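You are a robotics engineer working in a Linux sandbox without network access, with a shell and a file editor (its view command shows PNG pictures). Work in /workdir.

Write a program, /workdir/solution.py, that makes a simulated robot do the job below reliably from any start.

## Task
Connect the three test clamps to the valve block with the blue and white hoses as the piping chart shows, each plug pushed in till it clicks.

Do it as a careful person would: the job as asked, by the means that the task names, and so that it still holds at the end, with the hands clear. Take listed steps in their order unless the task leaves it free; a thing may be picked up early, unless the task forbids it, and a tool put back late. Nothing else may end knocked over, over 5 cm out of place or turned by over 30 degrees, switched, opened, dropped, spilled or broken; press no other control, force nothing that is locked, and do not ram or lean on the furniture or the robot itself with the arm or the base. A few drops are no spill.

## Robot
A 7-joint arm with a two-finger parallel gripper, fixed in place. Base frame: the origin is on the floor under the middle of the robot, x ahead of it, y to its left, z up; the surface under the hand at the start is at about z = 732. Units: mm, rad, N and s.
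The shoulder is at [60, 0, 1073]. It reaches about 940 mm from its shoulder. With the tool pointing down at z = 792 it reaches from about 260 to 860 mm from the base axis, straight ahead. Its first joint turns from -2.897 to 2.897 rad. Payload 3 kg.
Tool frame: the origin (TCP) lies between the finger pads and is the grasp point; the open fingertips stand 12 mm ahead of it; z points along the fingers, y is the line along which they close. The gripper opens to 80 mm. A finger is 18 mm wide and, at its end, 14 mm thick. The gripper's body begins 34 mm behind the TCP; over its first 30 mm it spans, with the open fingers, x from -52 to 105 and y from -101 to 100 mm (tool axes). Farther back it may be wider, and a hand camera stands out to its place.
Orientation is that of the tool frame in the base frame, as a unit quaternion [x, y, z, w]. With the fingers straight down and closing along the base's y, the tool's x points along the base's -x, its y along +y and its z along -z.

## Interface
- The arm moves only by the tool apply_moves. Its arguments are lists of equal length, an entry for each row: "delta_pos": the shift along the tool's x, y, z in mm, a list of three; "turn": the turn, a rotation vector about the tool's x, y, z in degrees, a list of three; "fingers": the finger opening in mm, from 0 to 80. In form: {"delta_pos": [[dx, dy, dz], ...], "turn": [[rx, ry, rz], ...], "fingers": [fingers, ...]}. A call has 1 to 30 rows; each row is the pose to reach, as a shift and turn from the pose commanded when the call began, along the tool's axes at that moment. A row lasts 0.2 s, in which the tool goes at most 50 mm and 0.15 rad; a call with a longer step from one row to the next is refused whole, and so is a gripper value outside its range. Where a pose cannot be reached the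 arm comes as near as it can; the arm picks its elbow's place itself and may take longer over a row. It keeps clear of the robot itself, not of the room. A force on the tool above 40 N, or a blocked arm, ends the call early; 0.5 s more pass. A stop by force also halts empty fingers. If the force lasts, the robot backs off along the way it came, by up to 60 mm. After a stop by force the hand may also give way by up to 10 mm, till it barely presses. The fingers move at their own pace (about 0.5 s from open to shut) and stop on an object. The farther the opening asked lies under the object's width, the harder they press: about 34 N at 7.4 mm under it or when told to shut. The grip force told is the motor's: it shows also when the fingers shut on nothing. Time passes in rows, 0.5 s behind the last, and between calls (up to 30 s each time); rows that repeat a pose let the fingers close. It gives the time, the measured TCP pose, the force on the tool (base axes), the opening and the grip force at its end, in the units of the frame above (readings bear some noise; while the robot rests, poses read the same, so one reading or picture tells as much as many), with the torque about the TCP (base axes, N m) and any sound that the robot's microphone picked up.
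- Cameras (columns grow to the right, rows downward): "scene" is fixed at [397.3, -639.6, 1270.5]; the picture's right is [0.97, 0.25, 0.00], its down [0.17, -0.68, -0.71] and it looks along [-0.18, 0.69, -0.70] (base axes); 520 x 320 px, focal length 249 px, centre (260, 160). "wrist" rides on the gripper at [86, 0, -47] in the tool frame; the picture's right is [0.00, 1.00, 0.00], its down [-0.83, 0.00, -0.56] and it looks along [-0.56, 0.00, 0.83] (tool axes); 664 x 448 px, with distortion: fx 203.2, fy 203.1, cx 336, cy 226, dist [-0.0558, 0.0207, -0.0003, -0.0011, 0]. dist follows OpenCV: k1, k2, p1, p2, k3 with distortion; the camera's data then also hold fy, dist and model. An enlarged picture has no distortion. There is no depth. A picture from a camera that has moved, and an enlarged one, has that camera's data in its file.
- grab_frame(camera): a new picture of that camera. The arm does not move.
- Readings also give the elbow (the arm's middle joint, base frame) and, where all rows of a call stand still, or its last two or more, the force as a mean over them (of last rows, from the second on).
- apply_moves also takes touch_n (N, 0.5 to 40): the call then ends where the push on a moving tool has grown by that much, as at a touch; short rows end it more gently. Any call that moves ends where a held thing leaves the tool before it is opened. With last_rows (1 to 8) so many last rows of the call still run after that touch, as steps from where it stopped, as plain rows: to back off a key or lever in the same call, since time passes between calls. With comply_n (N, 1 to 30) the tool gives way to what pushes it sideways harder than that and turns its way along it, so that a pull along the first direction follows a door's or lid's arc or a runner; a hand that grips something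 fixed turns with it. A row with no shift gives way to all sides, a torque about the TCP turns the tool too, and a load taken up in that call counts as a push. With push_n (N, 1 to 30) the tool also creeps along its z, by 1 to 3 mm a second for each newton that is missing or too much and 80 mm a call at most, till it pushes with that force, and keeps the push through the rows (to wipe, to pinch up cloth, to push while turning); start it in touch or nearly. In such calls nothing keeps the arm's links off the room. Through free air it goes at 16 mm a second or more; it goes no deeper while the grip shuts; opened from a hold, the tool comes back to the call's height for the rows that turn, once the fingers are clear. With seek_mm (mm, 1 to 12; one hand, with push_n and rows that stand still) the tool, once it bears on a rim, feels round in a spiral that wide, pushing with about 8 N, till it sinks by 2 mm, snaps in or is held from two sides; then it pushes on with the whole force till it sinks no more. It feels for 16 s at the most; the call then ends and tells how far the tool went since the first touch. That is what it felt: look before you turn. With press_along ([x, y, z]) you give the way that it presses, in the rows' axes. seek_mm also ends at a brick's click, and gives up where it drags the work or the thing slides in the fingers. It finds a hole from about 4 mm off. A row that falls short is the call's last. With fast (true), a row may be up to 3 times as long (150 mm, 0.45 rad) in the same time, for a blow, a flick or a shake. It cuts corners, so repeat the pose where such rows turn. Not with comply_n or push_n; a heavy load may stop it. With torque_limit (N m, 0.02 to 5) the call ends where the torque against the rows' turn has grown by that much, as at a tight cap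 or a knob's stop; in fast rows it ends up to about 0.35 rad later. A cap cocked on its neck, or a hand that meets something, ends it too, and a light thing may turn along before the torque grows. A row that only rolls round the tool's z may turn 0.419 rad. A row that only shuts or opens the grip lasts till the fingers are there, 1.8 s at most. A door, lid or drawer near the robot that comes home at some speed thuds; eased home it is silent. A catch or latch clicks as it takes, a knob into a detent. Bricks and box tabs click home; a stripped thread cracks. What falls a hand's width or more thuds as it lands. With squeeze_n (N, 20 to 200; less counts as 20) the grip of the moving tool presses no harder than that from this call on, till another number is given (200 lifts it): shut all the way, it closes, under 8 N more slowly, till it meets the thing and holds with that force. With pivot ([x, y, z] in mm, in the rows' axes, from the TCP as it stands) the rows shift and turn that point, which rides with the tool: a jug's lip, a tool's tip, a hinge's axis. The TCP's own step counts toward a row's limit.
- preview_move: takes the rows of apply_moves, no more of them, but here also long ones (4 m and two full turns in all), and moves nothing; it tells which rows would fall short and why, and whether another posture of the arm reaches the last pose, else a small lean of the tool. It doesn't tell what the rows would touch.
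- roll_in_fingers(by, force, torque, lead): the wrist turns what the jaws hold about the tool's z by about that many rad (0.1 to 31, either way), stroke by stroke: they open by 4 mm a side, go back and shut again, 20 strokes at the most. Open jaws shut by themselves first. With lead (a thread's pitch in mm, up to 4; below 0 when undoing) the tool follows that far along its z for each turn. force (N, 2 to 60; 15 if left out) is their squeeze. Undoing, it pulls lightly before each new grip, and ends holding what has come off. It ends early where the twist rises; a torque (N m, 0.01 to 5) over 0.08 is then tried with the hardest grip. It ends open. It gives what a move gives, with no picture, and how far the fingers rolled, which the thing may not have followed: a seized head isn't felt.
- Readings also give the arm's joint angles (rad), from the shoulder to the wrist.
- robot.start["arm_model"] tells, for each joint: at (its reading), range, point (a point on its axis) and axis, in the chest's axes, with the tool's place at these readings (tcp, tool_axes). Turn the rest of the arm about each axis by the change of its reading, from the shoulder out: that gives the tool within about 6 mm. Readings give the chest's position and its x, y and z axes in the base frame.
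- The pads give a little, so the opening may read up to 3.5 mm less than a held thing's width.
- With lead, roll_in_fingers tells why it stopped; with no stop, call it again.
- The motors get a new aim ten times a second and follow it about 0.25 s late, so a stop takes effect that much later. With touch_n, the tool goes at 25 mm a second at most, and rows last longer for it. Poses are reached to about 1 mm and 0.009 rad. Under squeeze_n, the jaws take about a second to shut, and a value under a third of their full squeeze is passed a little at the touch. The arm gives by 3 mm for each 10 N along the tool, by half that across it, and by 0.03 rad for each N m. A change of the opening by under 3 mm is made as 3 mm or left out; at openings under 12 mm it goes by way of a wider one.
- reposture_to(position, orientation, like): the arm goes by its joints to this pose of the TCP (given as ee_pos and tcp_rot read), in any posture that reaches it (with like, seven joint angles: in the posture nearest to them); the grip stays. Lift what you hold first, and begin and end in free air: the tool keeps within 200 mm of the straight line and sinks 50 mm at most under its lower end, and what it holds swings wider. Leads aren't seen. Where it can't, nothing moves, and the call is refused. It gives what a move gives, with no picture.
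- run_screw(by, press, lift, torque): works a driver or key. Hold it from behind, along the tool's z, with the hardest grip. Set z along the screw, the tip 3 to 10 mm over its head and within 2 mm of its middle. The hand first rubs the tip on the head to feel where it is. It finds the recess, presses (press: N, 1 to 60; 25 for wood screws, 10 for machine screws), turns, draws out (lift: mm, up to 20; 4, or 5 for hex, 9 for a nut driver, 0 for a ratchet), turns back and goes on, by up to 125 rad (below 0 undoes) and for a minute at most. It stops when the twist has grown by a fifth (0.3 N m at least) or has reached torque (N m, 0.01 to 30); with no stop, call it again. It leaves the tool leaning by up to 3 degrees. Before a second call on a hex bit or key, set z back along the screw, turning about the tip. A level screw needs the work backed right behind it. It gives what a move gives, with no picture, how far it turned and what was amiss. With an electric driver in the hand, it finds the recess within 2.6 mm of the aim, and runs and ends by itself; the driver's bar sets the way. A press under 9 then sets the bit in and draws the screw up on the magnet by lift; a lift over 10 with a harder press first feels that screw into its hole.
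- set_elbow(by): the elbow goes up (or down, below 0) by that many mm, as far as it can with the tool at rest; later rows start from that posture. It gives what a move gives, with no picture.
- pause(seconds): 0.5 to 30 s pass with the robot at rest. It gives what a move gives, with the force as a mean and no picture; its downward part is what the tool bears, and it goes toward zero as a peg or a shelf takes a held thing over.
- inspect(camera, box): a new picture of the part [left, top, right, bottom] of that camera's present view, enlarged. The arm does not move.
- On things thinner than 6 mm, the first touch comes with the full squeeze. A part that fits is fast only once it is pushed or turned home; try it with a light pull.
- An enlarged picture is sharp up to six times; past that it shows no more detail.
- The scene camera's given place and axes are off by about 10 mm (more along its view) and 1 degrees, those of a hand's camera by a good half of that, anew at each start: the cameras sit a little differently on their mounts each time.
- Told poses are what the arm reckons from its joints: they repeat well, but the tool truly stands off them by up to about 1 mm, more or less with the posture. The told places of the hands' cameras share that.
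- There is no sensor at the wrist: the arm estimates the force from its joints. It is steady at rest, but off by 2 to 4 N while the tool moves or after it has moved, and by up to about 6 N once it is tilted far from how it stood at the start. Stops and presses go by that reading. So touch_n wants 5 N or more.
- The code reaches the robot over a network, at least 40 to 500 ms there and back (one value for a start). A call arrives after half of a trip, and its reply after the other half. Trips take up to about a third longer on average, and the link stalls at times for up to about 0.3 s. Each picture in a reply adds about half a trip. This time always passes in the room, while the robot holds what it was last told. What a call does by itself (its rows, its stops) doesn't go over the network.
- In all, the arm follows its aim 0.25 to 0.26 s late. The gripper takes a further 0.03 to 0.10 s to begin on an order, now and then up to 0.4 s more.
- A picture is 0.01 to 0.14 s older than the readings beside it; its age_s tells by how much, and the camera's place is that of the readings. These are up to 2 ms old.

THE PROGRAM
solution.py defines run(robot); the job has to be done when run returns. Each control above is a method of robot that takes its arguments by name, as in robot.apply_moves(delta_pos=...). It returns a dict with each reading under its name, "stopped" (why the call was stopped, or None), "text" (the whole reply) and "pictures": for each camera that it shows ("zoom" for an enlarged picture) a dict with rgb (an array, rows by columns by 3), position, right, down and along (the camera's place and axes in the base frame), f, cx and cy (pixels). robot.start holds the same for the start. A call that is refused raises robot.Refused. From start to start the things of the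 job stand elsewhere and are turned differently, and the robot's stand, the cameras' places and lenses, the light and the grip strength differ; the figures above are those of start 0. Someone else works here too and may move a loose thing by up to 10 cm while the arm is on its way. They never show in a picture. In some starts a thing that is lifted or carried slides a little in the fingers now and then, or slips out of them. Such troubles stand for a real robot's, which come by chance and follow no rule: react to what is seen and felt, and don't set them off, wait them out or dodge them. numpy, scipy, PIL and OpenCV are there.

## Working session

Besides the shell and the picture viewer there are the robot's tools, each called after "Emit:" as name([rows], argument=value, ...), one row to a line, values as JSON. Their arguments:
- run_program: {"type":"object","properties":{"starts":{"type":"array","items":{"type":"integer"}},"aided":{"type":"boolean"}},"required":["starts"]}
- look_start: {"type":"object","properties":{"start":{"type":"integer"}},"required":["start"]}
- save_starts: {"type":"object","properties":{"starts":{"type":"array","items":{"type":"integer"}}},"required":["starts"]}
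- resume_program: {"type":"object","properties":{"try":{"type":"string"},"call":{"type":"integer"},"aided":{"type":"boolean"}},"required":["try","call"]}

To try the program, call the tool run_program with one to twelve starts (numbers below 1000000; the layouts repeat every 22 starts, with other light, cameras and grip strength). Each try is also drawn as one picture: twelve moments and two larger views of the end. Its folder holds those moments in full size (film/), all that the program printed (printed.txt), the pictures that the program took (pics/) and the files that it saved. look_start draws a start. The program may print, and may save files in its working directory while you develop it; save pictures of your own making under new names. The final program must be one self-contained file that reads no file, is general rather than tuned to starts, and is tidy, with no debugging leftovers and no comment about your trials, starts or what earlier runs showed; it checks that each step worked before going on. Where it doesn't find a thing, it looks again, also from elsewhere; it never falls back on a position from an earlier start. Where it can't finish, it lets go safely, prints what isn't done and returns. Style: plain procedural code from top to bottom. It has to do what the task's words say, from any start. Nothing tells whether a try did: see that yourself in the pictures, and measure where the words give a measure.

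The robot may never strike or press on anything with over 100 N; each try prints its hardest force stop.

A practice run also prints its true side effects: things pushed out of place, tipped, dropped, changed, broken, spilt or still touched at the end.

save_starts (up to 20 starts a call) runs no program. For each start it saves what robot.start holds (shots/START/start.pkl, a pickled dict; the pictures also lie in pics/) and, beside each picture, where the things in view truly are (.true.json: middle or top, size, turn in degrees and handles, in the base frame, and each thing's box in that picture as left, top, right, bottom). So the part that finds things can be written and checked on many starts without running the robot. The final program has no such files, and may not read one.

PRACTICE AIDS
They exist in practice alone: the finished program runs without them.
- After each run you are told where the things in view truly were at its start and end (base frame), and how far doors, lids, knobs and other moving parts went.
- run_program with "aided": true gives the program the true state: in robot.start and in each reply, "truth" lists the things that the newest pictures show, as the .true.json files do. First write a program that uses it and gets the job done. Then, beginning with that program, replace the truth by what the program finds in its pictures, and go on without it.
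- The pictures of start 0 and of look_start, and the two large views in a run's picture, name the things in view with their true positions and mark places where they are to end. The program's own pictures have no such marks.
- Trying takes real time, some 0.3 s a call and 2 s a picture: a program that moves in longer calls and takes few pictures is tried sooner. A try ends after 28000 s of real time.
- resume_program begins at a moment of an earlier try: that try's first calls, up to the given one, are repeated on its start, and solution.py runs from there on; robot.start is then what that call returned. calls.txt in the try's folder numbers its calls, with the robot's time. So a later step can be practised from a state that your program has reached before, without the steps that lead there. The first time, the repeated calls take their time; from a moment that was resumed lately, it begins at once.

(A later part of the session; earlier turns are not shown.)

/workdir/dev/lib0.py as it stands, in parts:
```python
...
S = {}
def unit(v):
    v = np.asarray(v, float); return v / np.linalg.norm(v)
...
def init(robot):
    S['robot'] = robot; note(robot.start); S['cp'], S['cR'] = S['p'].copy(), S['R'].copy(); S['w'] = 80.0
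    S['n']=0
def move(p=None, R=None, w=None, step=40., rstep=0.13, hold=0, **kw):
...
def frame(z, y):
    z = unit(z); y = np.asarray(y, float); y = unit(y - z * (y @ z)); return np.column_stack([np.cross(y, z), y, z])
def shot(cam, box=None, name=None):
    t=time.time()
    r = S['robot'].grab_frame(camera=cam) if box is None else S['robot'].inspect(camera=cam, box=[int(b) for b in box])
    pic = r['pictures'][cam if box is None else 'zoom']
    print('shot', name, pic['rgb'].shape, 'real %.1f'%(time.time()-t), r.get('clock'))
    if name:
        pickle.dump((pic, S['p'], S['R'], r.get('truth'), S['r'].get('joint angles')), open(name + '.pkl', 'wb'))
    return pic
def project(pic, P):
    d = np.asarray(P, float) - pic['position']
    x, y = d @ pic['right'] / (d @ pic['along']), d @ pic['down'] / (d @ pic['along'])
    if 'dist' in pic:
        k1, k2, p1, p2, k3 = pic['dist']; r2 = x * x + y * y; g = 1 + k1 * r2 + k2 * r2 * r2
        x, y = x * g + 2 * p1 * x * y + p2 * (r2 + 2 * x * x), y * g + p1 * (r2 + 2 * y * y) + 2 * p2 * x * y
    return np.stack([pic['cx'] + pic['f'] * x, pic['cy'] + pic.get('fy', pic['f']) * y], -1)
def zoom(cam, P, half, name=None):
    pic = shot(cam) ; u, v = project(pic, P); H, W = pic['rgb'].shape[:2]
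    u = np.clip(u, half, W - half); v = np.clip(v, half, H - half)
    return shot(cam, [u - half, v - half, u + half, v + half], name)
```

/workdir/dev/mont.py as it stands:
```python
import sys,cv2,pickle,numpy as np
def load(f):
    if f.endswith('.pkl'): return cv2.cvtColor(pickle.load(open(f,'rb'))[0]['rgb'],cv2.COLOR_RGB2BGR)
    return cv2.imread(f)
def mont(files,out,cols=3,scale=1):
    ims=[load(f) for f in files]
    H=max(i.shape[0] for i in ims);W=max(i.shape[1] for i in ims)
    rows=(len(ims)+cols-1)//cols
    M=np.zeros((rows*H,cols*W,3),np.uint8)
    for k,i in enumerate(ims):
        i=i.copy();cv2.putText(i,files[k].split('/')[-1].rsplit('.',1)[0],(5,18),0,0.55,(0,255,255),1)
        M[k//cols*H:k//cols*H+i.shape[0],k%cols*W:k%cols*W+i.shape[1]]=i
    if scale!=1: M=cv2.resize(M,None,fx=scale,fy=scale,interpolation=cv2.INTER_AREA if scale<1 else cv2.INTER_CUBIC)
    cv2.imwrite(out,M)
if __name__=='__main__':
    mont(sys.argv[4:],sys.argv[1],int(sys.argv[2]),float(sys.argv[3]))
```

View /workdir/v/a.png

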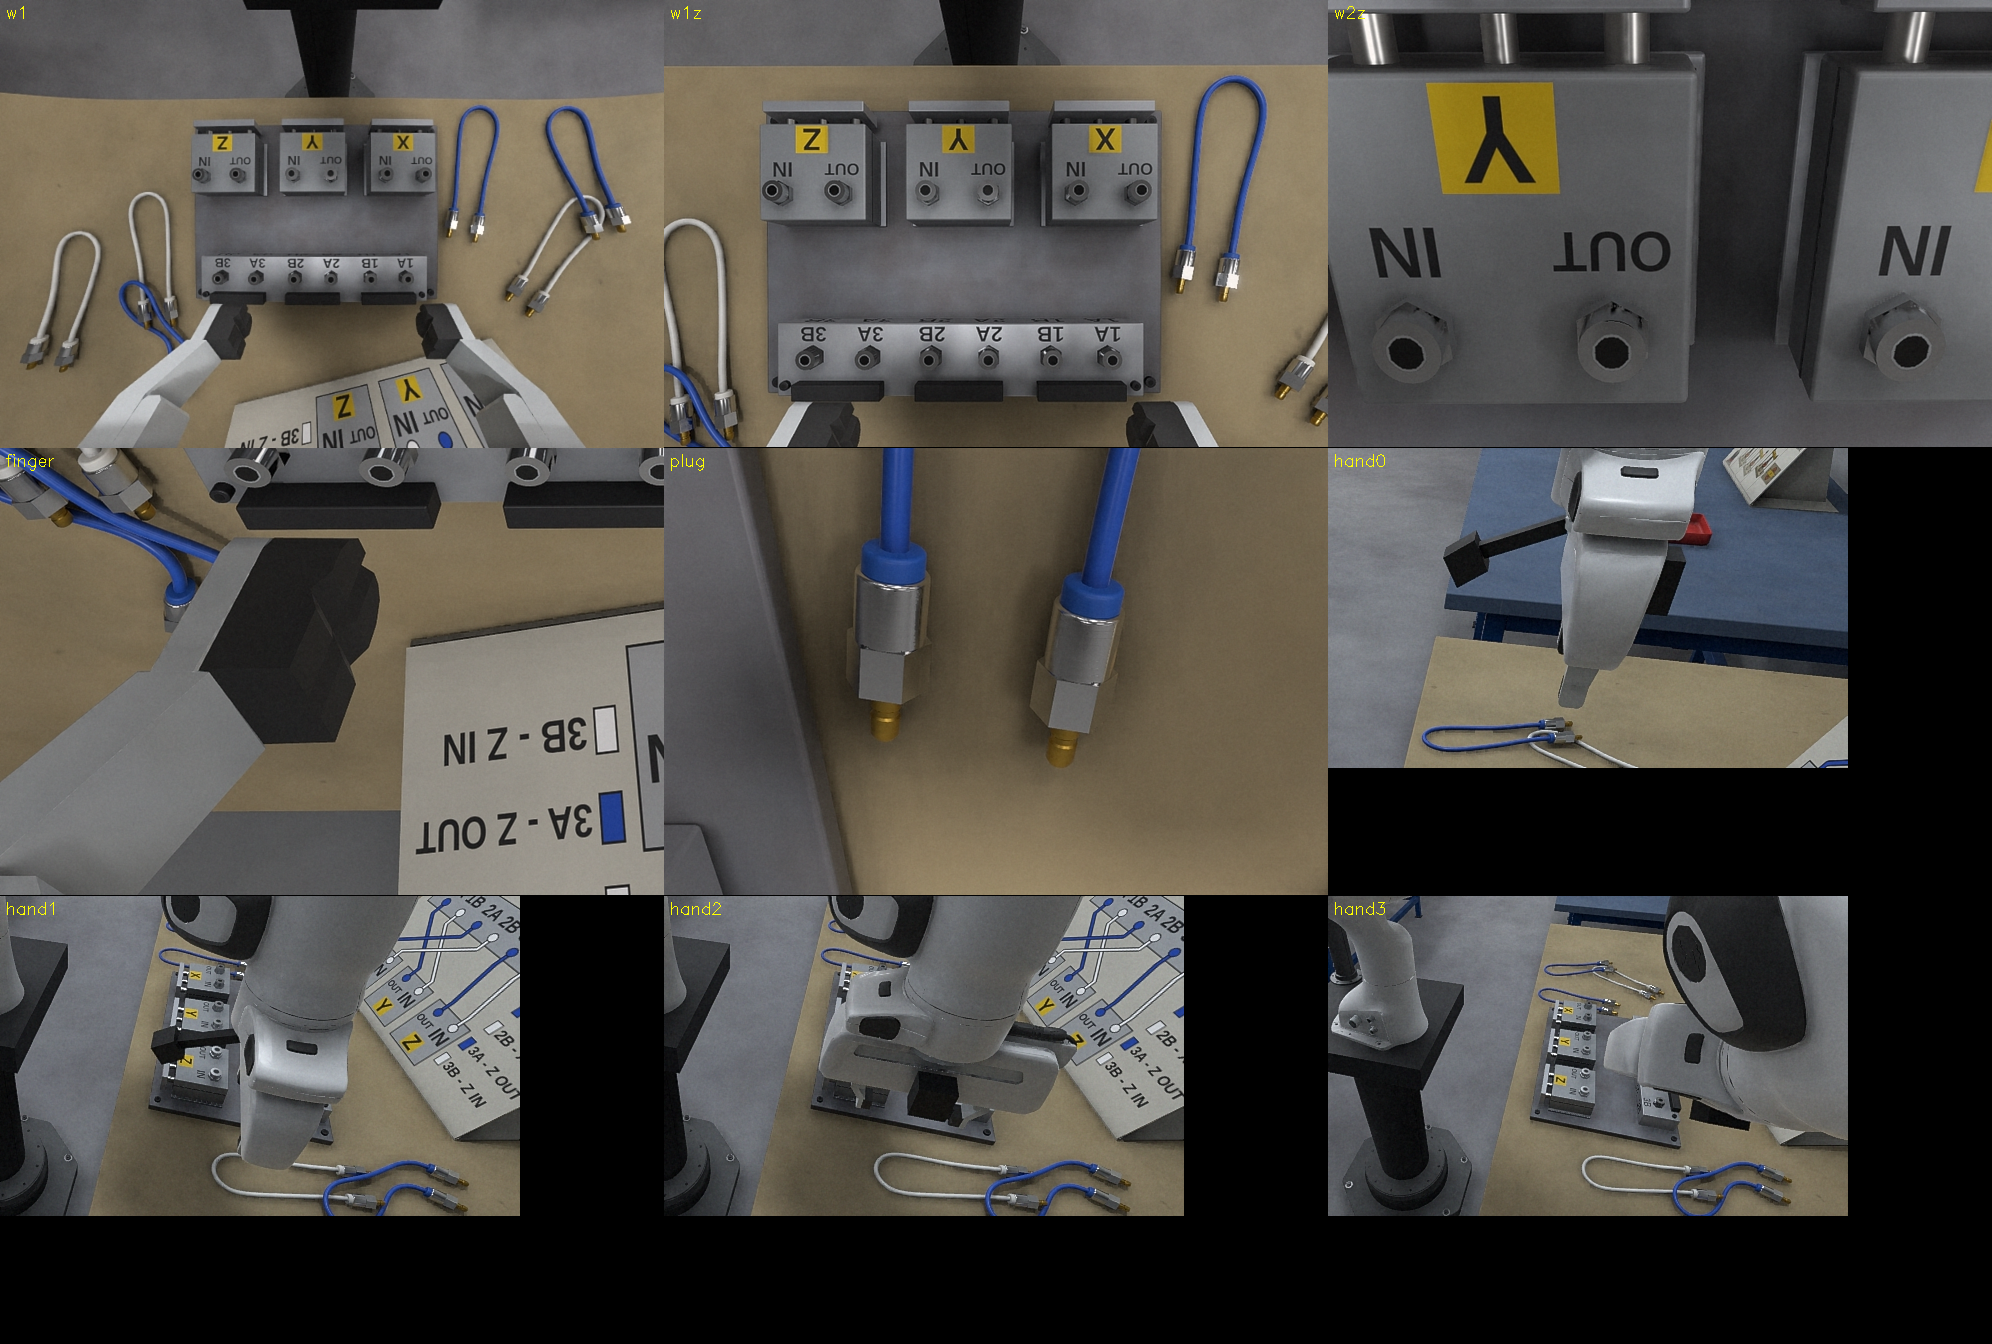

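```bash
cd /workdir; cat >> dev/lib0.py <<'E'
RTC = np.array([[0,1,0],[-0.8266,0,-0.5628],[-0.5628,0,0.8266]]).T
PTC = np.array([85.7,0,-46.6])
def campose(c, target, right):
    a = unit(np.asarray(target,float)-c); r = np.asarray(right,float); r = unit(r-a*(r@a))
    Rc = np.column_stack([r, np.cross(a, r), a]); R = Rot.from_matrix(Rc @ RTC.T).as_matrix()
    return np.asarray(c,float) - R @ PTC, R
def rz(d): return Rot.from_rotvec([0,0,np.radians(d)]).as_matrix()
def boxshot(pic, pts, name=None, cam='wrist', m=8):
    uv = project(pic, pts); H, W = pic['rgb'].shape[:2]
    lo = np.maximum(uv.min(0)-m, 0); hi = np.minimum(uv.max(0)+m, [W,H])
    return shot(cam, [lo[0],lo[1],hi[0],hi[1]], name)
E
cat > dev/e2.py <<'E'
def run(robot):
    init(robot)
    C = np.array([570,20,780.])
    pts = np.array([[x,y,780] for x in (470,670) for y in (-130,170)])
    k=0
    for c,yaw in (([540,20,1000],0),([450,20,960],0),([540,-80,980],-60),([540,120,980],45),([540,20,1010],90),([560,20,1010],150)):
        p,R = campose(np.array(c,float), C, rz(yaw)@[0,1,0])
        if yaw>=90:
            p,R = campose(np.array(c,float), np.array(c)+ rz(yaw)@[60,0,-200], rz(yaw)@[0,1,0])
        move(p,R,hold=2)
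        pic=shot('wrist',name=f'c{k}'); boxshot(pic,pts,f'c{k}z'); k+=1
    u = unit([23,-4.2,0]); P=np.array([557,248,728.])
    a=np.radians(45)
    z=np.sin(a)*u-np.cos(a)*np.array([0,0,1.]); x=np.cos(a)*u+np.sin(a)*np.array([0,0,1.])
    R=np.column_stack([x,np.cross(z,x),z])
    move(P+[0,0,150],R,w=36)
    shot('wrist',name='p0')
    move(P+[0,0,40],R)
    shot('wrist',name='p1')
    move(P+[0,0,8],R,step=10,hold=2)
    shot('wrist',name='p2')
    zoom('scene',P,45,'p2s')
    r=move(w=0,hold=4); print(r['text'])
    shot('wrist',name='p3')
    move(P+[0,0,200],R,step=20,hold=3)
    shot('wrist',name='p4'); zoom('scene',S['p']-[0,0,60],80,'p4s')
    R2=Rot.from_rotvec(np.cross([0,0,1],u)*np.pi/2).as_matrix()@R
    move([480,248,1000],R2,step=20,hold=3)
    shot('wrist',name='p5'); zoom('scene',S['p']-[0,0,60],100,'p5s')
    move([480,100,1000],rz(-90)@R2,step=20,hold=3)
    shot('wrist',name='p6'); zoom('scene',S['p']-[0,0,60],100,'p6s')
    move([520,20,1000],rz(-170)@R2,step=20,hold=3)
    shot('wrist',name='p7'); zoom('scene',S['p']-[0,0,60],100,'p7s')
    print(S['r']['truth'])
E
cat dev/lib0.py dev/e2.py > solution.py
```

```text
(no output)
```

Emit:
run_program(starts=[0], aided=true)

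```text
start 0: the program ran to its end; ended at 45 s after 44 calls; force stops 1, the hardest at 40 N; side effects: none; picture: runs/005_start0/film.png
truly, at the start (base frame, mm): blue test hose middle [443.0, 248.0, 724.0]; blue hose plug middle [557.0, 248.0, 728.0], turned 170.0 degrees; blue hose plug middle [549.0, 207.0, 728.0], turned 170.0 degrees; blue test hose middle [443.0, 411.0, 725.0]; blue hose plug middle [542.0, 467.0, 728.0], turned -162.0 degrees; blue hose plug middle [554.0, 429.0, 729.0], turned -62.0 degrees; blue test hose middle [706.0, -250.0, 729.0]; blue hose plug middle [807.0, -201.0, 728.0], turned 162.0 degrees; blue hose plug middle [793.0, -241.0, 728.0], turned 156.0 degrees; white test hose middle [575.0, 394.0, 724.0]; white hose plug middle [677.0, 344.0, 728.0], turned 144.0 degrees; white hose plug middle [652.0, 310.0, 728.0], turned 144.0 degrees; white test hose middle [579.0, -260.0, 724.0]; white hose plug middle [688.0, -227.0, 728.0], turned -172.0 degrees; white hose plug middle [692.0, -268.0, 728.0], turned -176.0 degrees; white test hose middle [641.0, -385.0, 724.0]
truly, at the end (base frame, mm): blue test hose middle [443.0, 248.0, 724.0]; blue hose plug middle [557.0, 248.0, 728.0], turned 170.0 degrees; blue hose plug middle [549.0, 207.0, 728.0], turned 170.0 degrees; blue test hose middle [443.0, 411.0, 725.0]; blue hose plug middle [542.0, 467.0, 728.0], turned -162.0 degrees; blue hose plug middle [554.0, 429.0, 729.0], turned -62.0 degrees; blue test hose middle [706.0, -250.0, 729.0]; blue hose plug middle [807.0, -201.0, 728.0], turned 162.0 degrees; blue hose plug middle [793.0, -241.0, 728.0], turned 156.0 degrees; white test hose middle [575.0, 394.0, 724.0]; white hose plug middle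 [677.0, 344.0, 728.0], turned 144.0 degrees; white hose plug middle [652.0, 310.0, 728.0], turned 144.0 degrees; white test hose middle [579.0, -260.0, 724.0]; white hose plug middle [688.0, -227.0, 728.0], turned -172.0 degrees; white hose plug middle [692.0, -268.0, 728.0], turned -176.0 degrees; white test hose middle [641.0, -385.0, 724.0]
[[375.0, 277.0, 723.0], [373.0, 239.0, 723.0], [526.0, 211.0, 728.0], [534.0, 253.0, 728.0]], 'top_z': 728.0}, {'name': 'blue hose plug', 'centre': [557.0, 248.0, 728.0], 'size': [16.0, 18.0, 45.0], 'yaw': 170.0, 'tilt': 90, 'foot_top_z': [720.0, 736.0]}, {'name': 'blue hose plug', 'centre': [549.0, 207.0, 728.0], 'size': [16.0, 18.0, 45.0], 'yaw': 170.0, 'tilt': 90, 'foot_top_z': [720.0, 736.0]}, {'name': 'blue test hose', 'centre': [443.0, 411.0, 725.0], 'corners': [[520.0, 459.0, 728.0], [372.0, 411.0, 723.0], [386.0, 369.0, 723.0], [532.0, 421.0, 729.0]], 'top_z': 729.0}, {'name': 'blue hose plug', 'centre': [542.0, 467.0, 728.0], 'size': [16.0, 18.0, 45.0], 'yaw': -162.0, 'tilt': 90, 'foot_top_z': [720.0, 736.0]}, {'name': 'blue hose plug', 'centre': [554.0, 429.0, 729.0], 'size': [16.0, 18.0, 45.0], 'yaw': -62.0, 'tilt': 89, 'foot_top_z': [719.0, 738.0]}, {'name': 'blue test hose', 'centre': [706.0, -250.0, 729.0], 'corners': [[778.0, -191.0, 728.0], [640.0, -281.0, 731.0], [658.0, -308.0, 726.0], [785.0, -194.0, 728.0]], 'top_z': 735.0}, {'name': 'blue hose plug', 'centre': [807.0, -201.0, 728.0], 'size': [16.0, 18.0, 45.0], 'yaw': 162.0, 'tilt': 90, 'foot_top_z': [720.0, 736.0]}, {'name': 'blue hose plug', 'centre': [793.0, -241.0, 728.0], 'size': [16.0, 18.0, 45.0], 'yaw': 156.0, 'tilt': 90, 'foot_top_z': [720.0, 736.0]}, {'name': 'white test hose', 'centre': [575.0, 394.0, 724.0], 'corners': [[534.0, 451.0, 723.0], [508.0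, 416.0, 723.0], [634.0, 324.0, 728.0], [658.0, 358.0, 728.0]], 'top_z': 728.0}, {'name': 'white hose plug', 'centre': [677.0, 344.0, 728.0], 'size': [16.0, 18.0, 45.0], 'yaw': 144.0, 'tilt': 90, 'foot_top_z': [720.0, 736.0]}, {'name': 'white hose plug', 'centre': [652.0, 310.0, 728.0], 'size': [16.0, 18.0, 45.0], 'yaw': 144.0, 'tilt': 90, 'foot_top_z': [720.0, 736.0]}, {'name': 'white test hose', 'centre': [579.0, -260.0, 724.0], 'corners': [[664.0, -229.0, 728.0], [510.0, -246.0, 723.0], [515.0, -290.0, 723.0], [669.0, -271.0, 728.0]], 'top_z': 728.0}, {'name': 'white hose plug', 'centre': [688.0, -227.0, 728.0], 'size': [16.0, 18.0, 45.0], 'yaw': -172.0, 'tilt': 90, 'foot_top_z': [720.0, 736.0]}, {'name': 'white hose plug', 'centre': [692.0, -268.0, 728.0], 'size': [16.0, 18.0, 45.0], 'yaw': -176.0, 'tilt': 90, 'foot_top_z': [720.0, 736.0]}, {'name': 'white test hose', 'centre': [641.0, -385.0, 724.0], 'corners': [[579.0, -351.0, 723.0], [567.0, -388.0, 723.0], [724.0, -422.0, 728.0], [731.0, -380.0, 728.0]], 'top_z': 728.0}]
```

```bash
cd /workdir; grep -v "^\[{" runs/005_start0/printed.txt | cut -c1-230| grep -v "^shot"; python3 dev/mont.py v/a.png 3 1 runs/005_start0/{p1,p2,p3,p2s,p4,p4s}.pkl
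```

```text
move 6 real 1.1 clk 1.8 err [ 0.07 -0.2   0.23] [-0.11 -0.13  0.03] F [1.4, 0.8, 0.7] w 80.0 q [0.035, 0.414, -0.002, 1.857, 0.014, 1.33, 0.024] None []
move 6 real 1.1 clk 4.1 err [-0.34  0.1   0.53] [ 0.11  0.01 -0.  ] F [0.7, 0.1, -0.7] w 80.0 q [0.042, 0.051, 0.0, 2.468, 0.002, 0.635, 0.04] None []
move 13 real 2.3 clk 7.7 err [0.26 0.12 0.24] [-0.05  0.03 -0.08] F [-0.4, 0.0, 1.1] w 80.0 q [-0.33, 0.524, -0.096, 1.923, 0.806, 1.484, 0.148] None []
move 19 real 3.8 clk 12.6 err [-0.06  0.53  0.12] [ 0.12 -0.17 -0.19] F [-1.5, 3.3, -1.6] w 80.0 q [0.403, 0.59, 0.035, 1.761, -0.616, 1.557, 0.002] None []
move 10 real 2.0 clk 15.7 err [-0.3   0.24  0.17] [-0.18 -0.37 -0.27] F [0.3, 1.4, -1.8] w 80.0 q [0.136, 0.059, 0.124, 2.358, -0.417, 0.845, -1.009] None []
move 11 real 1.8 clk 19.0 err [-0.11 -0.03  0.27] [-0.04 -0.31  0.09] F [-1.5, 1.0, -2.0] w 80.0 q [0.112, -0.152, 0.005, 2.704, -0.506, 0.382, -2.049] None []
move 6 real 2.2 clk 22.0 err [ 0.2 -1.1 -0.3] [ 0.33  0.08 -0.33] F [-3.4, 1.6, -1.7] w 35.6 q [0.253, 0.286, 0.241, 2.323, -1.831, 0.522, -0.806] None []
move 3 real 1.3 clk 24.2 err [ 0.6  0.3 -0.1] [-0.2   0.18  0.08] F [-1.9, 1.8, -2.3] w 35.6 q [0.283, 0.578, 0.229, 2.208, -2.08, 0.634, -0.559] None []
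move 6 real 1.0 clk 25.7 err [-0.3  1.  17.8] [-0.35  0.19  0.14] F [-1.6, 2.3, -2.2] w 35.6 q [0.288, 0.616, 0.227, 2.19, -2.1, 0.649, -0.539] stopped in row 4: the force on the tool passed its limit at 40 N (the readings are fro
clock: 25.7
ee_pos: [556.7, 249.0, 753.8]
tcp_rot: [0.921, -0.081, 0.38, 0.037]
force: [-1.6, 2.3, -2.2]
ft_torque: [-0.21, -0.35, -0.04]
gripper_width: 35.6
grip_force: 0.1
joint angles: [0.288, 0.616, 0.227, 2.19, -2.1, 0.649, -0.539]
elbow: [292.9, 89.1, 1283.9]
joints allow a turn about the tool's z of: [3.316, -4.538]
chest position: [0.0, -0.1, 1073.1]
chest axes: [[1.0, 0.0, 0.0], [0.0, 1.0, 0.0], [0.0, 0.0, 1.0]]
stops so far: 1, the hardest at 40 N
stopped in row 4: the force on the tool passed its limit at 40 N (the readings are from after the stop); the commanded pose is now the measured one
move 5 real 1.1 clk 28.2 err [0.1 0.  0.1] [ 0.04 -0.   -0.11] F [-2.1, 1.3, -2.5] w 0.0 q [0.288, 0.616, 0.227, 2.19, -2.1, 0.649, -0.538] None []
clock: 28.2
ee_pos: [556.8, 249.0, 753.9]
tcp_rot: [0.921, -0.082, 0.38, 0.037]
force: [-2.1, 1.3, -2.5]
mean force: [-2.09, 1.33, -2.57]
ft_torque: [-0.16, -0.37, -0.03]
gripper_width: 0.0
grip_force: 26.2
joint angles: [0.288, 0.616, 0.227, 2.19, -2.1, 0.649, -0.538]
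elbow: [292.9, 89.1, 1283.9]
joints allow a turn about the tool's z of: [3.316, -4.538]
chest position: [0.0, -0.1, 1073.1]
chest axes: [[1.0, 0.0, 0.0], [0.0, 1.0, 0.0], [0.0, 0.0, 1.0]]
stops so far: 1, the hardest at 40 N
move 12 real 1.8 clk 31.4 err [-0.3 -0.4  0.3] [ 0.15 -0.01  0.1 ] F [-1.6, 0.6, -2.9] w 0.0 q [0.251, 0.159, 0.237, 2.361, -1.676, 0.482, -0.972] None []
move 16 real 2.7 clk 35.9 err [-0.1 -0.5  0.6] [ 0.15 -0.02  0.22] F [1.2, 1.3, 1.2] w 0.0 q [0.024, 0.325, 0.379, 1.866, 0.298, 1.644, -2.621] None []
move 16 real 2.0 clk 40.4 err [-0.3 -0.4  0.4] [-0.1  -0.01 -0.2 ] F [-0.9, -0.4, 1.2] w 0.0 q [-0.187, -0.258, 0.185, 2.628, 1.089, 0.963, -2.143] None []
move 14 real 2.0 clk 44.4 err [-0.1 -0.5  0.6] [-0.17 -0.03  0.16] F [-1.4, 1.2, -3.1] w 0.0 q [-0.574, -0.215, 0.763, 2.489, 2.595, -0.047, -2.365] None []
```

View /workdir/v/a.png

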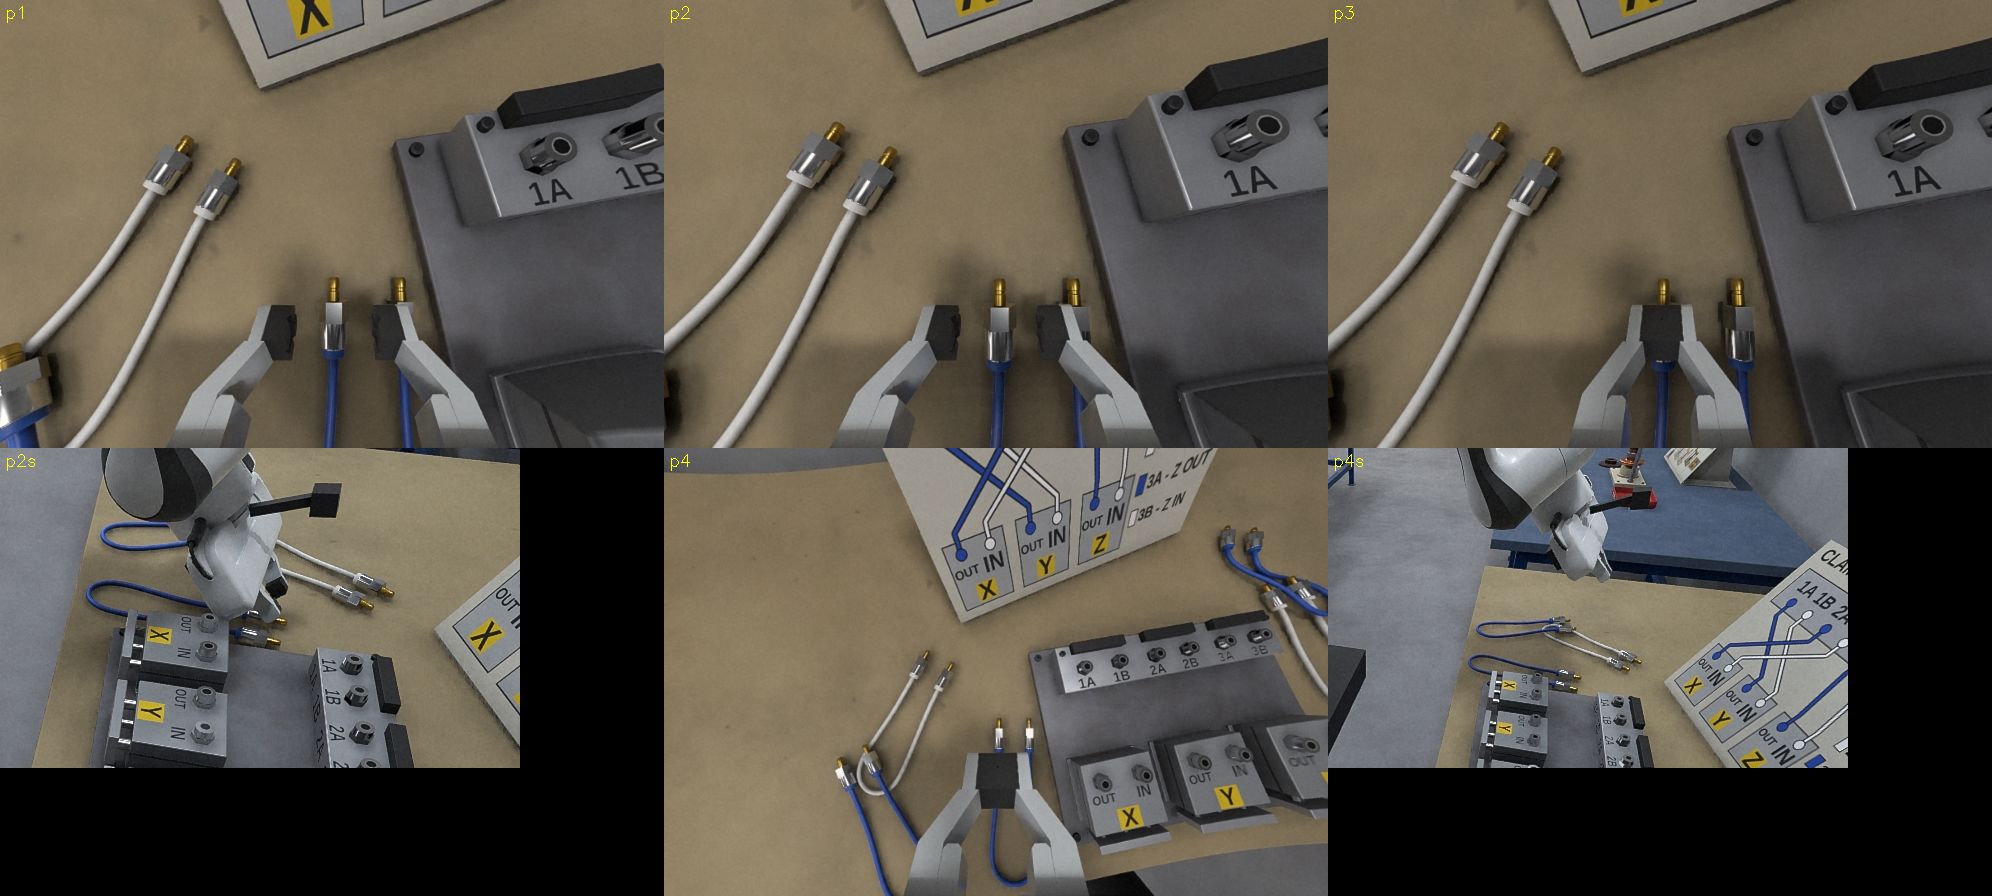

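```bash
cd /workdir; python3 dev/mont.py v/a.png 3 1 runs/005_start0/c{0,1,2,3,4,5}z.pkl; python3 - <<'E'
import pickle,numpy as np
for k in range(6):
    pic=pickle.load(open(f'runs/005_start0/c{k}z.pkl','rb'))[0]
    print({a:b for a,b in pic.items() if a!='rgb'})
print({a:b for a,b in pickle.load(open(f'runs/005_start0/c5.pkl','rb'))[0].items() if a!='rgb'})
E
```

```text
{'position': array([ 540.3,   20. , 1000. ]), 'right': array([-0.0025,  1.    , -0.001 ]), 'down': array([0.9905, 0.0026, 0.1379]), 'along': array([ 1.379e-01, -7.000e-04, -9.905e-01]), 'f': 433.8, 'cx': 332.0, 'cy': 238.8, 'age_s': 0.042}
{'position': array([449.8,  20.2, 960.8]), 'right': array([-9.0e-04,  1.0e+00,  1.9e-03]), 'down': array([ 8.333e-01, -3.000e-04,  5.528e-01]), 'along': array([ 0.5528,  0.0021, -0.8333]), 'f': 342.9, 'cx': 335.1, 'cy': 259.4, 'age_s': 0.045}
{'position': array([540.3, -80.4, 979.8]), 'right': array([0.8716, 0.3732, 0.3179]), 'down': array([ 0.4718, -0.8145, -0.3376]), 'along': array([ 0.1329,  0.4442, -0.886 ]), 'f': 265.6, 'cx': 399.5, 'cy': 175.9, 'age_s': 0.047}
{'position': array([540.2, 121.3, 979.9]), 'right': array([-0.713 ,  0.5785, -0.3962]), 'down': array([ 0.6881,  0.6857, -0.2369]), 'along': array([ 0.1346, -0.4416, -0.8871]), 'f': 263.2, 'cx': 261.1, 'cy': 177.5, 'age_s': 0.026}
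{'position': array([ 539.3,   20.7, 1010.3]), 'right': array([-1.    ,  0.0026, -0.0075]), 'down': array([4.000e-04, 9.586e-01, 2.848e-01]), 'along': array([ 0.008 ,  0.2848, -0.9585]), 'f': 299.0, 'cx': 381.6, 'cy': 345.4, 'age_s': 0.048}
{'position': array([ 559.7,   20.3, 1010.2]), 'right': array([-0.4991, -0.8666, -0.0014]), 'down': array([-0.8311,  0.4783,  0.2837]), 'along': array([-0.2451,  0.1427, -0.959 ]), 'f': 296.6, 'cx': 342.0, 'cy': 342.5, 'age_s': 0.027}
{'position': array([ 559.7,   20.3, 1010.3]), 'right': array([-0.4989, -0.8667, -0.0014]), 'down': array([-0.8313,  0.4781,  0.2836]), 'along': array([-0.2451,  0.1426, -0.959 ]), 'f': 203.2, 'cx': 336.0, 'cy': 226.0, 'fy': 203.1, 'dist': array([-0.0558,  0.0207, -0.0003, -0.0011,  0.    ]), 'model': 'radial', 'age_s': 0.021}
```

View /workdir/v/a.png

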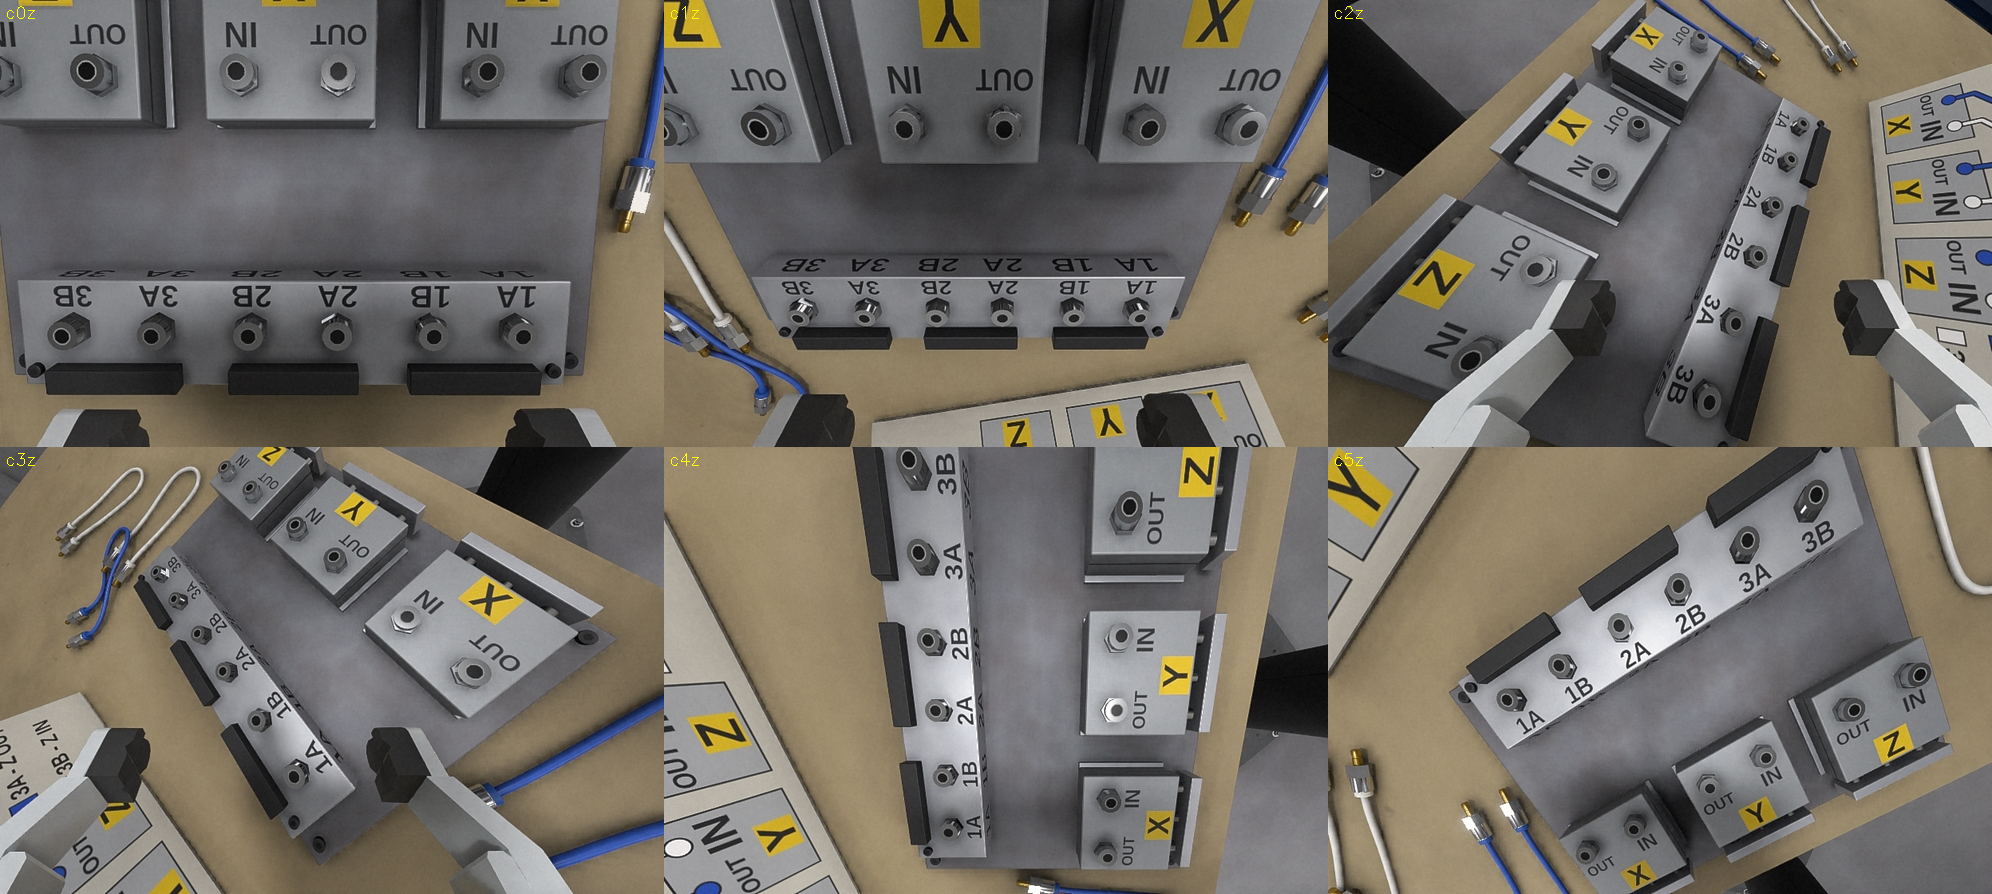

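```bash
cd /workdir; cat > dev/geo1.py <<'E'
import pickle,numpy as np,cv2,sys
sys.path.insert(0,'dev')
from lib0 import *
from scipy.optimize import least_squares
obs={
0:{'ZO':(87,71),'YI':(235,71),'YO':(338,71),'XI':(487,71),'XO':(590,71),'3B':(62,336),'3A':(151,336),'2B':(248,336),'2A':(337,336),'1B':(434,337),'1A':(523,337)},
1:{'ZO':(758,129),'YI':(903,129),'YO':(1004,129),'XI':(1149,129),'XO':(1249,129),'3B':(799,317),'3A':(864,317),'2B':(936,317),'2A':(1002,317),'1B':(1073,317),'1A':(1139,317)},
2:{'XO':(1701,37),'XI':(1678,69),'YO':(1639,125),'YI':(1603,174),'ZO':(1535,270),'1A':(1804,124),'1B':(1791,160),'2A':(1776,205),'2B':(1759,256),'3A':(1736,323),'3B':(1710,402)},
3:{'ZI':(224,467),'ZO':(251,487),'YI':(295,524),'YO':(333,556),'XI':(407,617),'XO':(473,672),'3B':(158,572),'3A':(176,600),'2B':(199,634),'2A':(224,671),'1B':(258,721),'1A':(295,776)},
4:{'ZO':(1130,507),'YI':(1122,636),'YO':(1117,711),'XI':(1111,802),'XO':(1108,857),'3B':(908,459),'3A':(918,552),'2B':(927,639),'2A':(935,710),'1B':(943,777),'1A':(949,832)},
5:{'ZI':(1920,674),'ZO':(1855,710),'YI':(1767,758),'YO':(1710,789),'XI':(1633,830),'XO':(1584,857),'3B':(1816,494),'3A':(1747,540),'2B':(1678,585),'2A':(1618,625),'1B':(1558,664),'1A':(1506,699)}}
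pics=[pickle.load(open(f'runs/005_start0/c{k}z.pkl','rb'))[0] for k in range(6)]
def refine(g,u,v):
    for it in range(2):
        x0,y0=int(round(u)),int(round(v)); r=16
        x1,y1=max(x0-r,0),max(y0-r,0)
        w=cv2.resize(g[y1:y0+r+1,x1:x0+r+1],None,fx=4,fy=4,interpolation=cv2.INTER_LINEAR)
        c=(int((u-x1+.5)*4),int((v-y1+.5)*4)); d=np.median(w[c[1]-4:c[1]+5,c[0]-4:c[0]+5])
        n,l=cv2.connectedComponents((w<d+24).astype(np.uint8),connectivity=4)
        ys,xs=np.nonzero(l==l[c[1],c[0]]); u,v=(xs.mean()+.5)/4-.5+x1,(ys.mean()+.5)/4-.5+y1
    return u,v,np.sqrt(len(xs)/16/np.pi)*2
O=[]
for k,o in obs.items():
    g=cv2.cvtColor(pics[k]['rgb'],cv2.COLOR_RGB2GRAY).astype(np.float32)
    for n,(u,v) in o.items():
        u-=664*(k%3); v-=447*(k//3); a,b,d=refine(g,u,v)
        if np.hypot(a-u,b-v)<2: O.append((k,n,a+.5,b+.5,d))
names=sorted({o[1] for o in O})
def cam(pic,x):
    Rc=np.column_stack([pic['right'],pic['down'],pic['along']])
    R2=Rc@Rot.from_rotvec(x[3:6]).as_matrix()
    return dict(pic,position=pic['position']+Rc@x[:3],right=R2[:,0],down=R2[:,1],along=R2[:,2])
def res(x):
    cs=[cam(p,x) for p in pics]; P=x[6:].reshape(-1,3)
    return np.concatenate([project(cs[k],P[names.index(n)])-(u,v) for k,n,u,v,d in O])
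x0=np.r_[np.zeros(6),np.tile([570,20,790.],len(names))]
s=least_squares(res,x0,loss='soft_l1',f_scale=.5)
print(s.x[:3],np.degrees(s.x[3:6]),np.sqrt(np.mean(s.fun**2)))
P=s.x[6:].reshape(-1,3)
for n,p in zip(names,P): print(n,p)
print([round(d*((P[names.index(n)]-pics[k]['position'])@pics[k]['along'])/pics[k]['f'],1) for k,n,u,v,d in O if k==0])
for k in range(6): print(k,s.fun.reshape(-1,2)[[o[0]==k for o in O]].mean(0),s.fun.reshape(-1,2)[[o[0]==k for o in O]].std(0))
print(np.sqrt(np.diag(np.linalg.inv(s.jac.T@s.jac)))[:9]*.3)
cs=[cam(p,s.x) for p in pics]
pickle.dump(s.x[:6],open('dev/cal0.pkl','wb'))
def tri(*ob):
    A=np.zeros((3,3));b=np.zeros(3)
    for k,u,v in ob:
        c=cs[k];u-=664*(k%3); v-=447*(k//3)
        d=unit(c['along']+c['right']*(u+.5-c['cx'])/c['f']+c['down']*(v+.5-c['cy'])/c['f']);M=np.eye(3)-np.outer(d,d);A+=M;b+=M@c['position']
    return np.linalg.solve(A,b)
def onz(k,u,v,z):
    c=cs[k];u-=664*(k%3); v-=447*(k//3)
    d=c['along']+c['right']*(u+.5-c['cx'])/c['f']+c['down']*(v+.5-c['cy'])/c['f']
    return c['position']+d*(z-c['position'][2])/d[2]
print('Y label',tri((2,1567,129),(3,357,510),(4,1176,675),(5,1755,814)))
print('X label',tri((2,1646,38),(3,491,598),(4,1158,825)))
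print('valve front corner 1A',tri((0,570,282),(1,1185,277),(4,986,857),(5,1507,749)))
print('valve front corner 3B',tri((0,18,281),(1,753,277)))
print('Y clamp far corner',tri((0,206,120),(1,881,163),(4,1088,611)),tri((0,376,120),(1,1039,163),(4,1086,735)))
print('coil',tri((0,229,394),(1,926,349),(4,879,623)),tri((0,358,394),(1,1017,349),(4,893,727)))
print('plate corner',tri((3,320,864),(5,1450,690)),tri((3,616,634),(4,1191,866)))
E
python3 dev/geo1.py
```

```text
[ 1.2  -3.75  4.73] [-1404.02   280.41   156.35] 0.1749434557043851
1A [621.91 123.58 773.37]
1B [622.03  75.96 773.24]
2A [622.01  24.27 773.31]
2B [622.11 -23.43 773.21]
3A [622.16 -75.12 773.2 ]
3B [ 622.24 -122.97  772.96]
XI [488.82  93.67 784.34]
XO [488.78 141.27 784.41]
YI [488.89 -23.49 784.16]
YO [488.85  24.21 784.26]
ZI [ 488.95 -141.08  783.85]
ZO [488.92 -93.12 783.95]
[np.float64(7.7), np.float64(7.9), np.float64(8.1), np.float64(7.9), np.float64(7.9), np.float64(7.2), np.float64(7.4), np.float64(7.6), np.float64(7.6), np.float64(7.6), np.float64(7.6)]
0 [0.15 0.08] [0.14 0.14]
1 [-0.31 -0.08] [0.09 0.07]
2 [ 0.14 -0.06] [0.08 0.08]
3 [-0.    0.12] [0.05 0.05]
4 [ 0.09 -0.23] [0.07 0.1 ]
5 [-0.1   0.13] [0.11 0.09]
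[0.2  0.17 0.41 0.96 4.81 6.95 0.26 0.29 0.35]
Y label [442.55   0.09 766.19]
X label [443.92 117.92 769.66]
valve front corner 1A [594.39 153.47 761.28]
valve front corner 3B [ 595.46 -152.52  759.45]
Y clamp far corner [509.72 -41.68 770.94] [509.03  43.31 772.95]
coil [654.75 -34.14 773.14] [655.36  36.31 772.7 ]
plate corner [667.27 186.02 721.29] [391.85 183.13 724.71]
```

```bash
cd /workdir; cat >> dev/lib0.py <<'E'
EZ=np.array([0,0,1.])
def grasp_frame(u, a, down=-EZ):
    u=unit(u); d=unit(down-u*(down@u)); a=np.radians(a)
    z=np.sin(a)*u+np.cos(a)*d; x=np.cos(a)*u-np.sin(a)*d
    return np.column_stack([x,np.cross(z,x),z])
def plugs(truth):
    out=[]
    ends=[np.array(c) for t in truth if 'test hose' in t['name'] for c in t['corners']]
    for t in truth:
        if 'plug' in t['name']:
            c=np.array(t['centre']); e=min(ends,key=lambda e:abs(np.linalg.norm(e-c)-23))
            out.append((t['name'][0],c,unit(c-e),t))
    return out
def show(truth, near, rad=300):
    for t in truth:
        if np.linalg.norm(np.array(t['centre'])-near)<rad: print('   ',{k:v for k,v in t.items() if k not in('size','box')})
E
cat > dev/e3.py <<'E'
def run(robot):
    init(robot)
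    sc=robot.start['pictures']['scene']
    d=unit(np.array([480,-200,950])-sc['position'])
    R=frame(-EZ-d*(-EZ@d), d)
    move([480,-200,900],R,hold=2)
    zoom('scene',S['p']-60*R[:,2],75,'prof')
    R=frame(R[:,2], -R[:,0])
    move([480,-200,900],R,hold=2)
    zoom('scene',S['p']-60*R[:,2],75,'prof2')
    R=grasp_frame([1,-.17,0],45)
    move([700,-400,850],R,w=36)
    r=robot.grab_frame(camera='wrist')
    c,P,u,t=min(plugs(r['truth']),key=lambda p:np.linalg.norm(p[1]-[746,-426,728]))
    u[2]=0;u=unit(u);print(P,u)
    R=grasp_frame(u,45); P=P-3*u
    move(P+[0,0,40],R)
    move(P+[0,0,8],R,step=10,hold=2)
    shot('wrist',name='p2')
    r=move(w=0,hold=4); print(r['text'])
    shot('wrist',name='p3')
    move(P+[-50,0,150],R,step=20,hold=3)
    shot('wrist',name='p4'); zoom('scene',S['p']-[0,0,40],110,'p4s')
    move([560,-300,1000],R,step=20,hold=3)
    shot('wrist',name='p4b'); zoom('scene',S['p']-[0,0,60],130,'p4bs')
    R2=grasp_frame(-EZ,45,down=np.array([-1.,0,0]))
    move([480,-250,1000],R2,step=20,hold=3)
    shot('wrist',name='p5'); zoom('scene',S['p']-[0,0,40],130,'p5s')
    R3=grasp_frame(-EZ,45,down=np.array([0,1.,0]))
    move([489,-141,900],R3,step=20,hold=3)
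    shot('wrist',name='p6'); zoom('scene',S['p']-[0,0,0],100,'p6s')
    move([489,-141,835],R3,step=20,hold=3)
    shot('wrist',name='p7'); shot('wrist',[256,220,416,400],'p7z'); zoom('scene',S['p']-[0,0,0],70,'p7s')
E
cat dev/lib0.py dev/e3.py > solution.py
```

```text
(no output)
```

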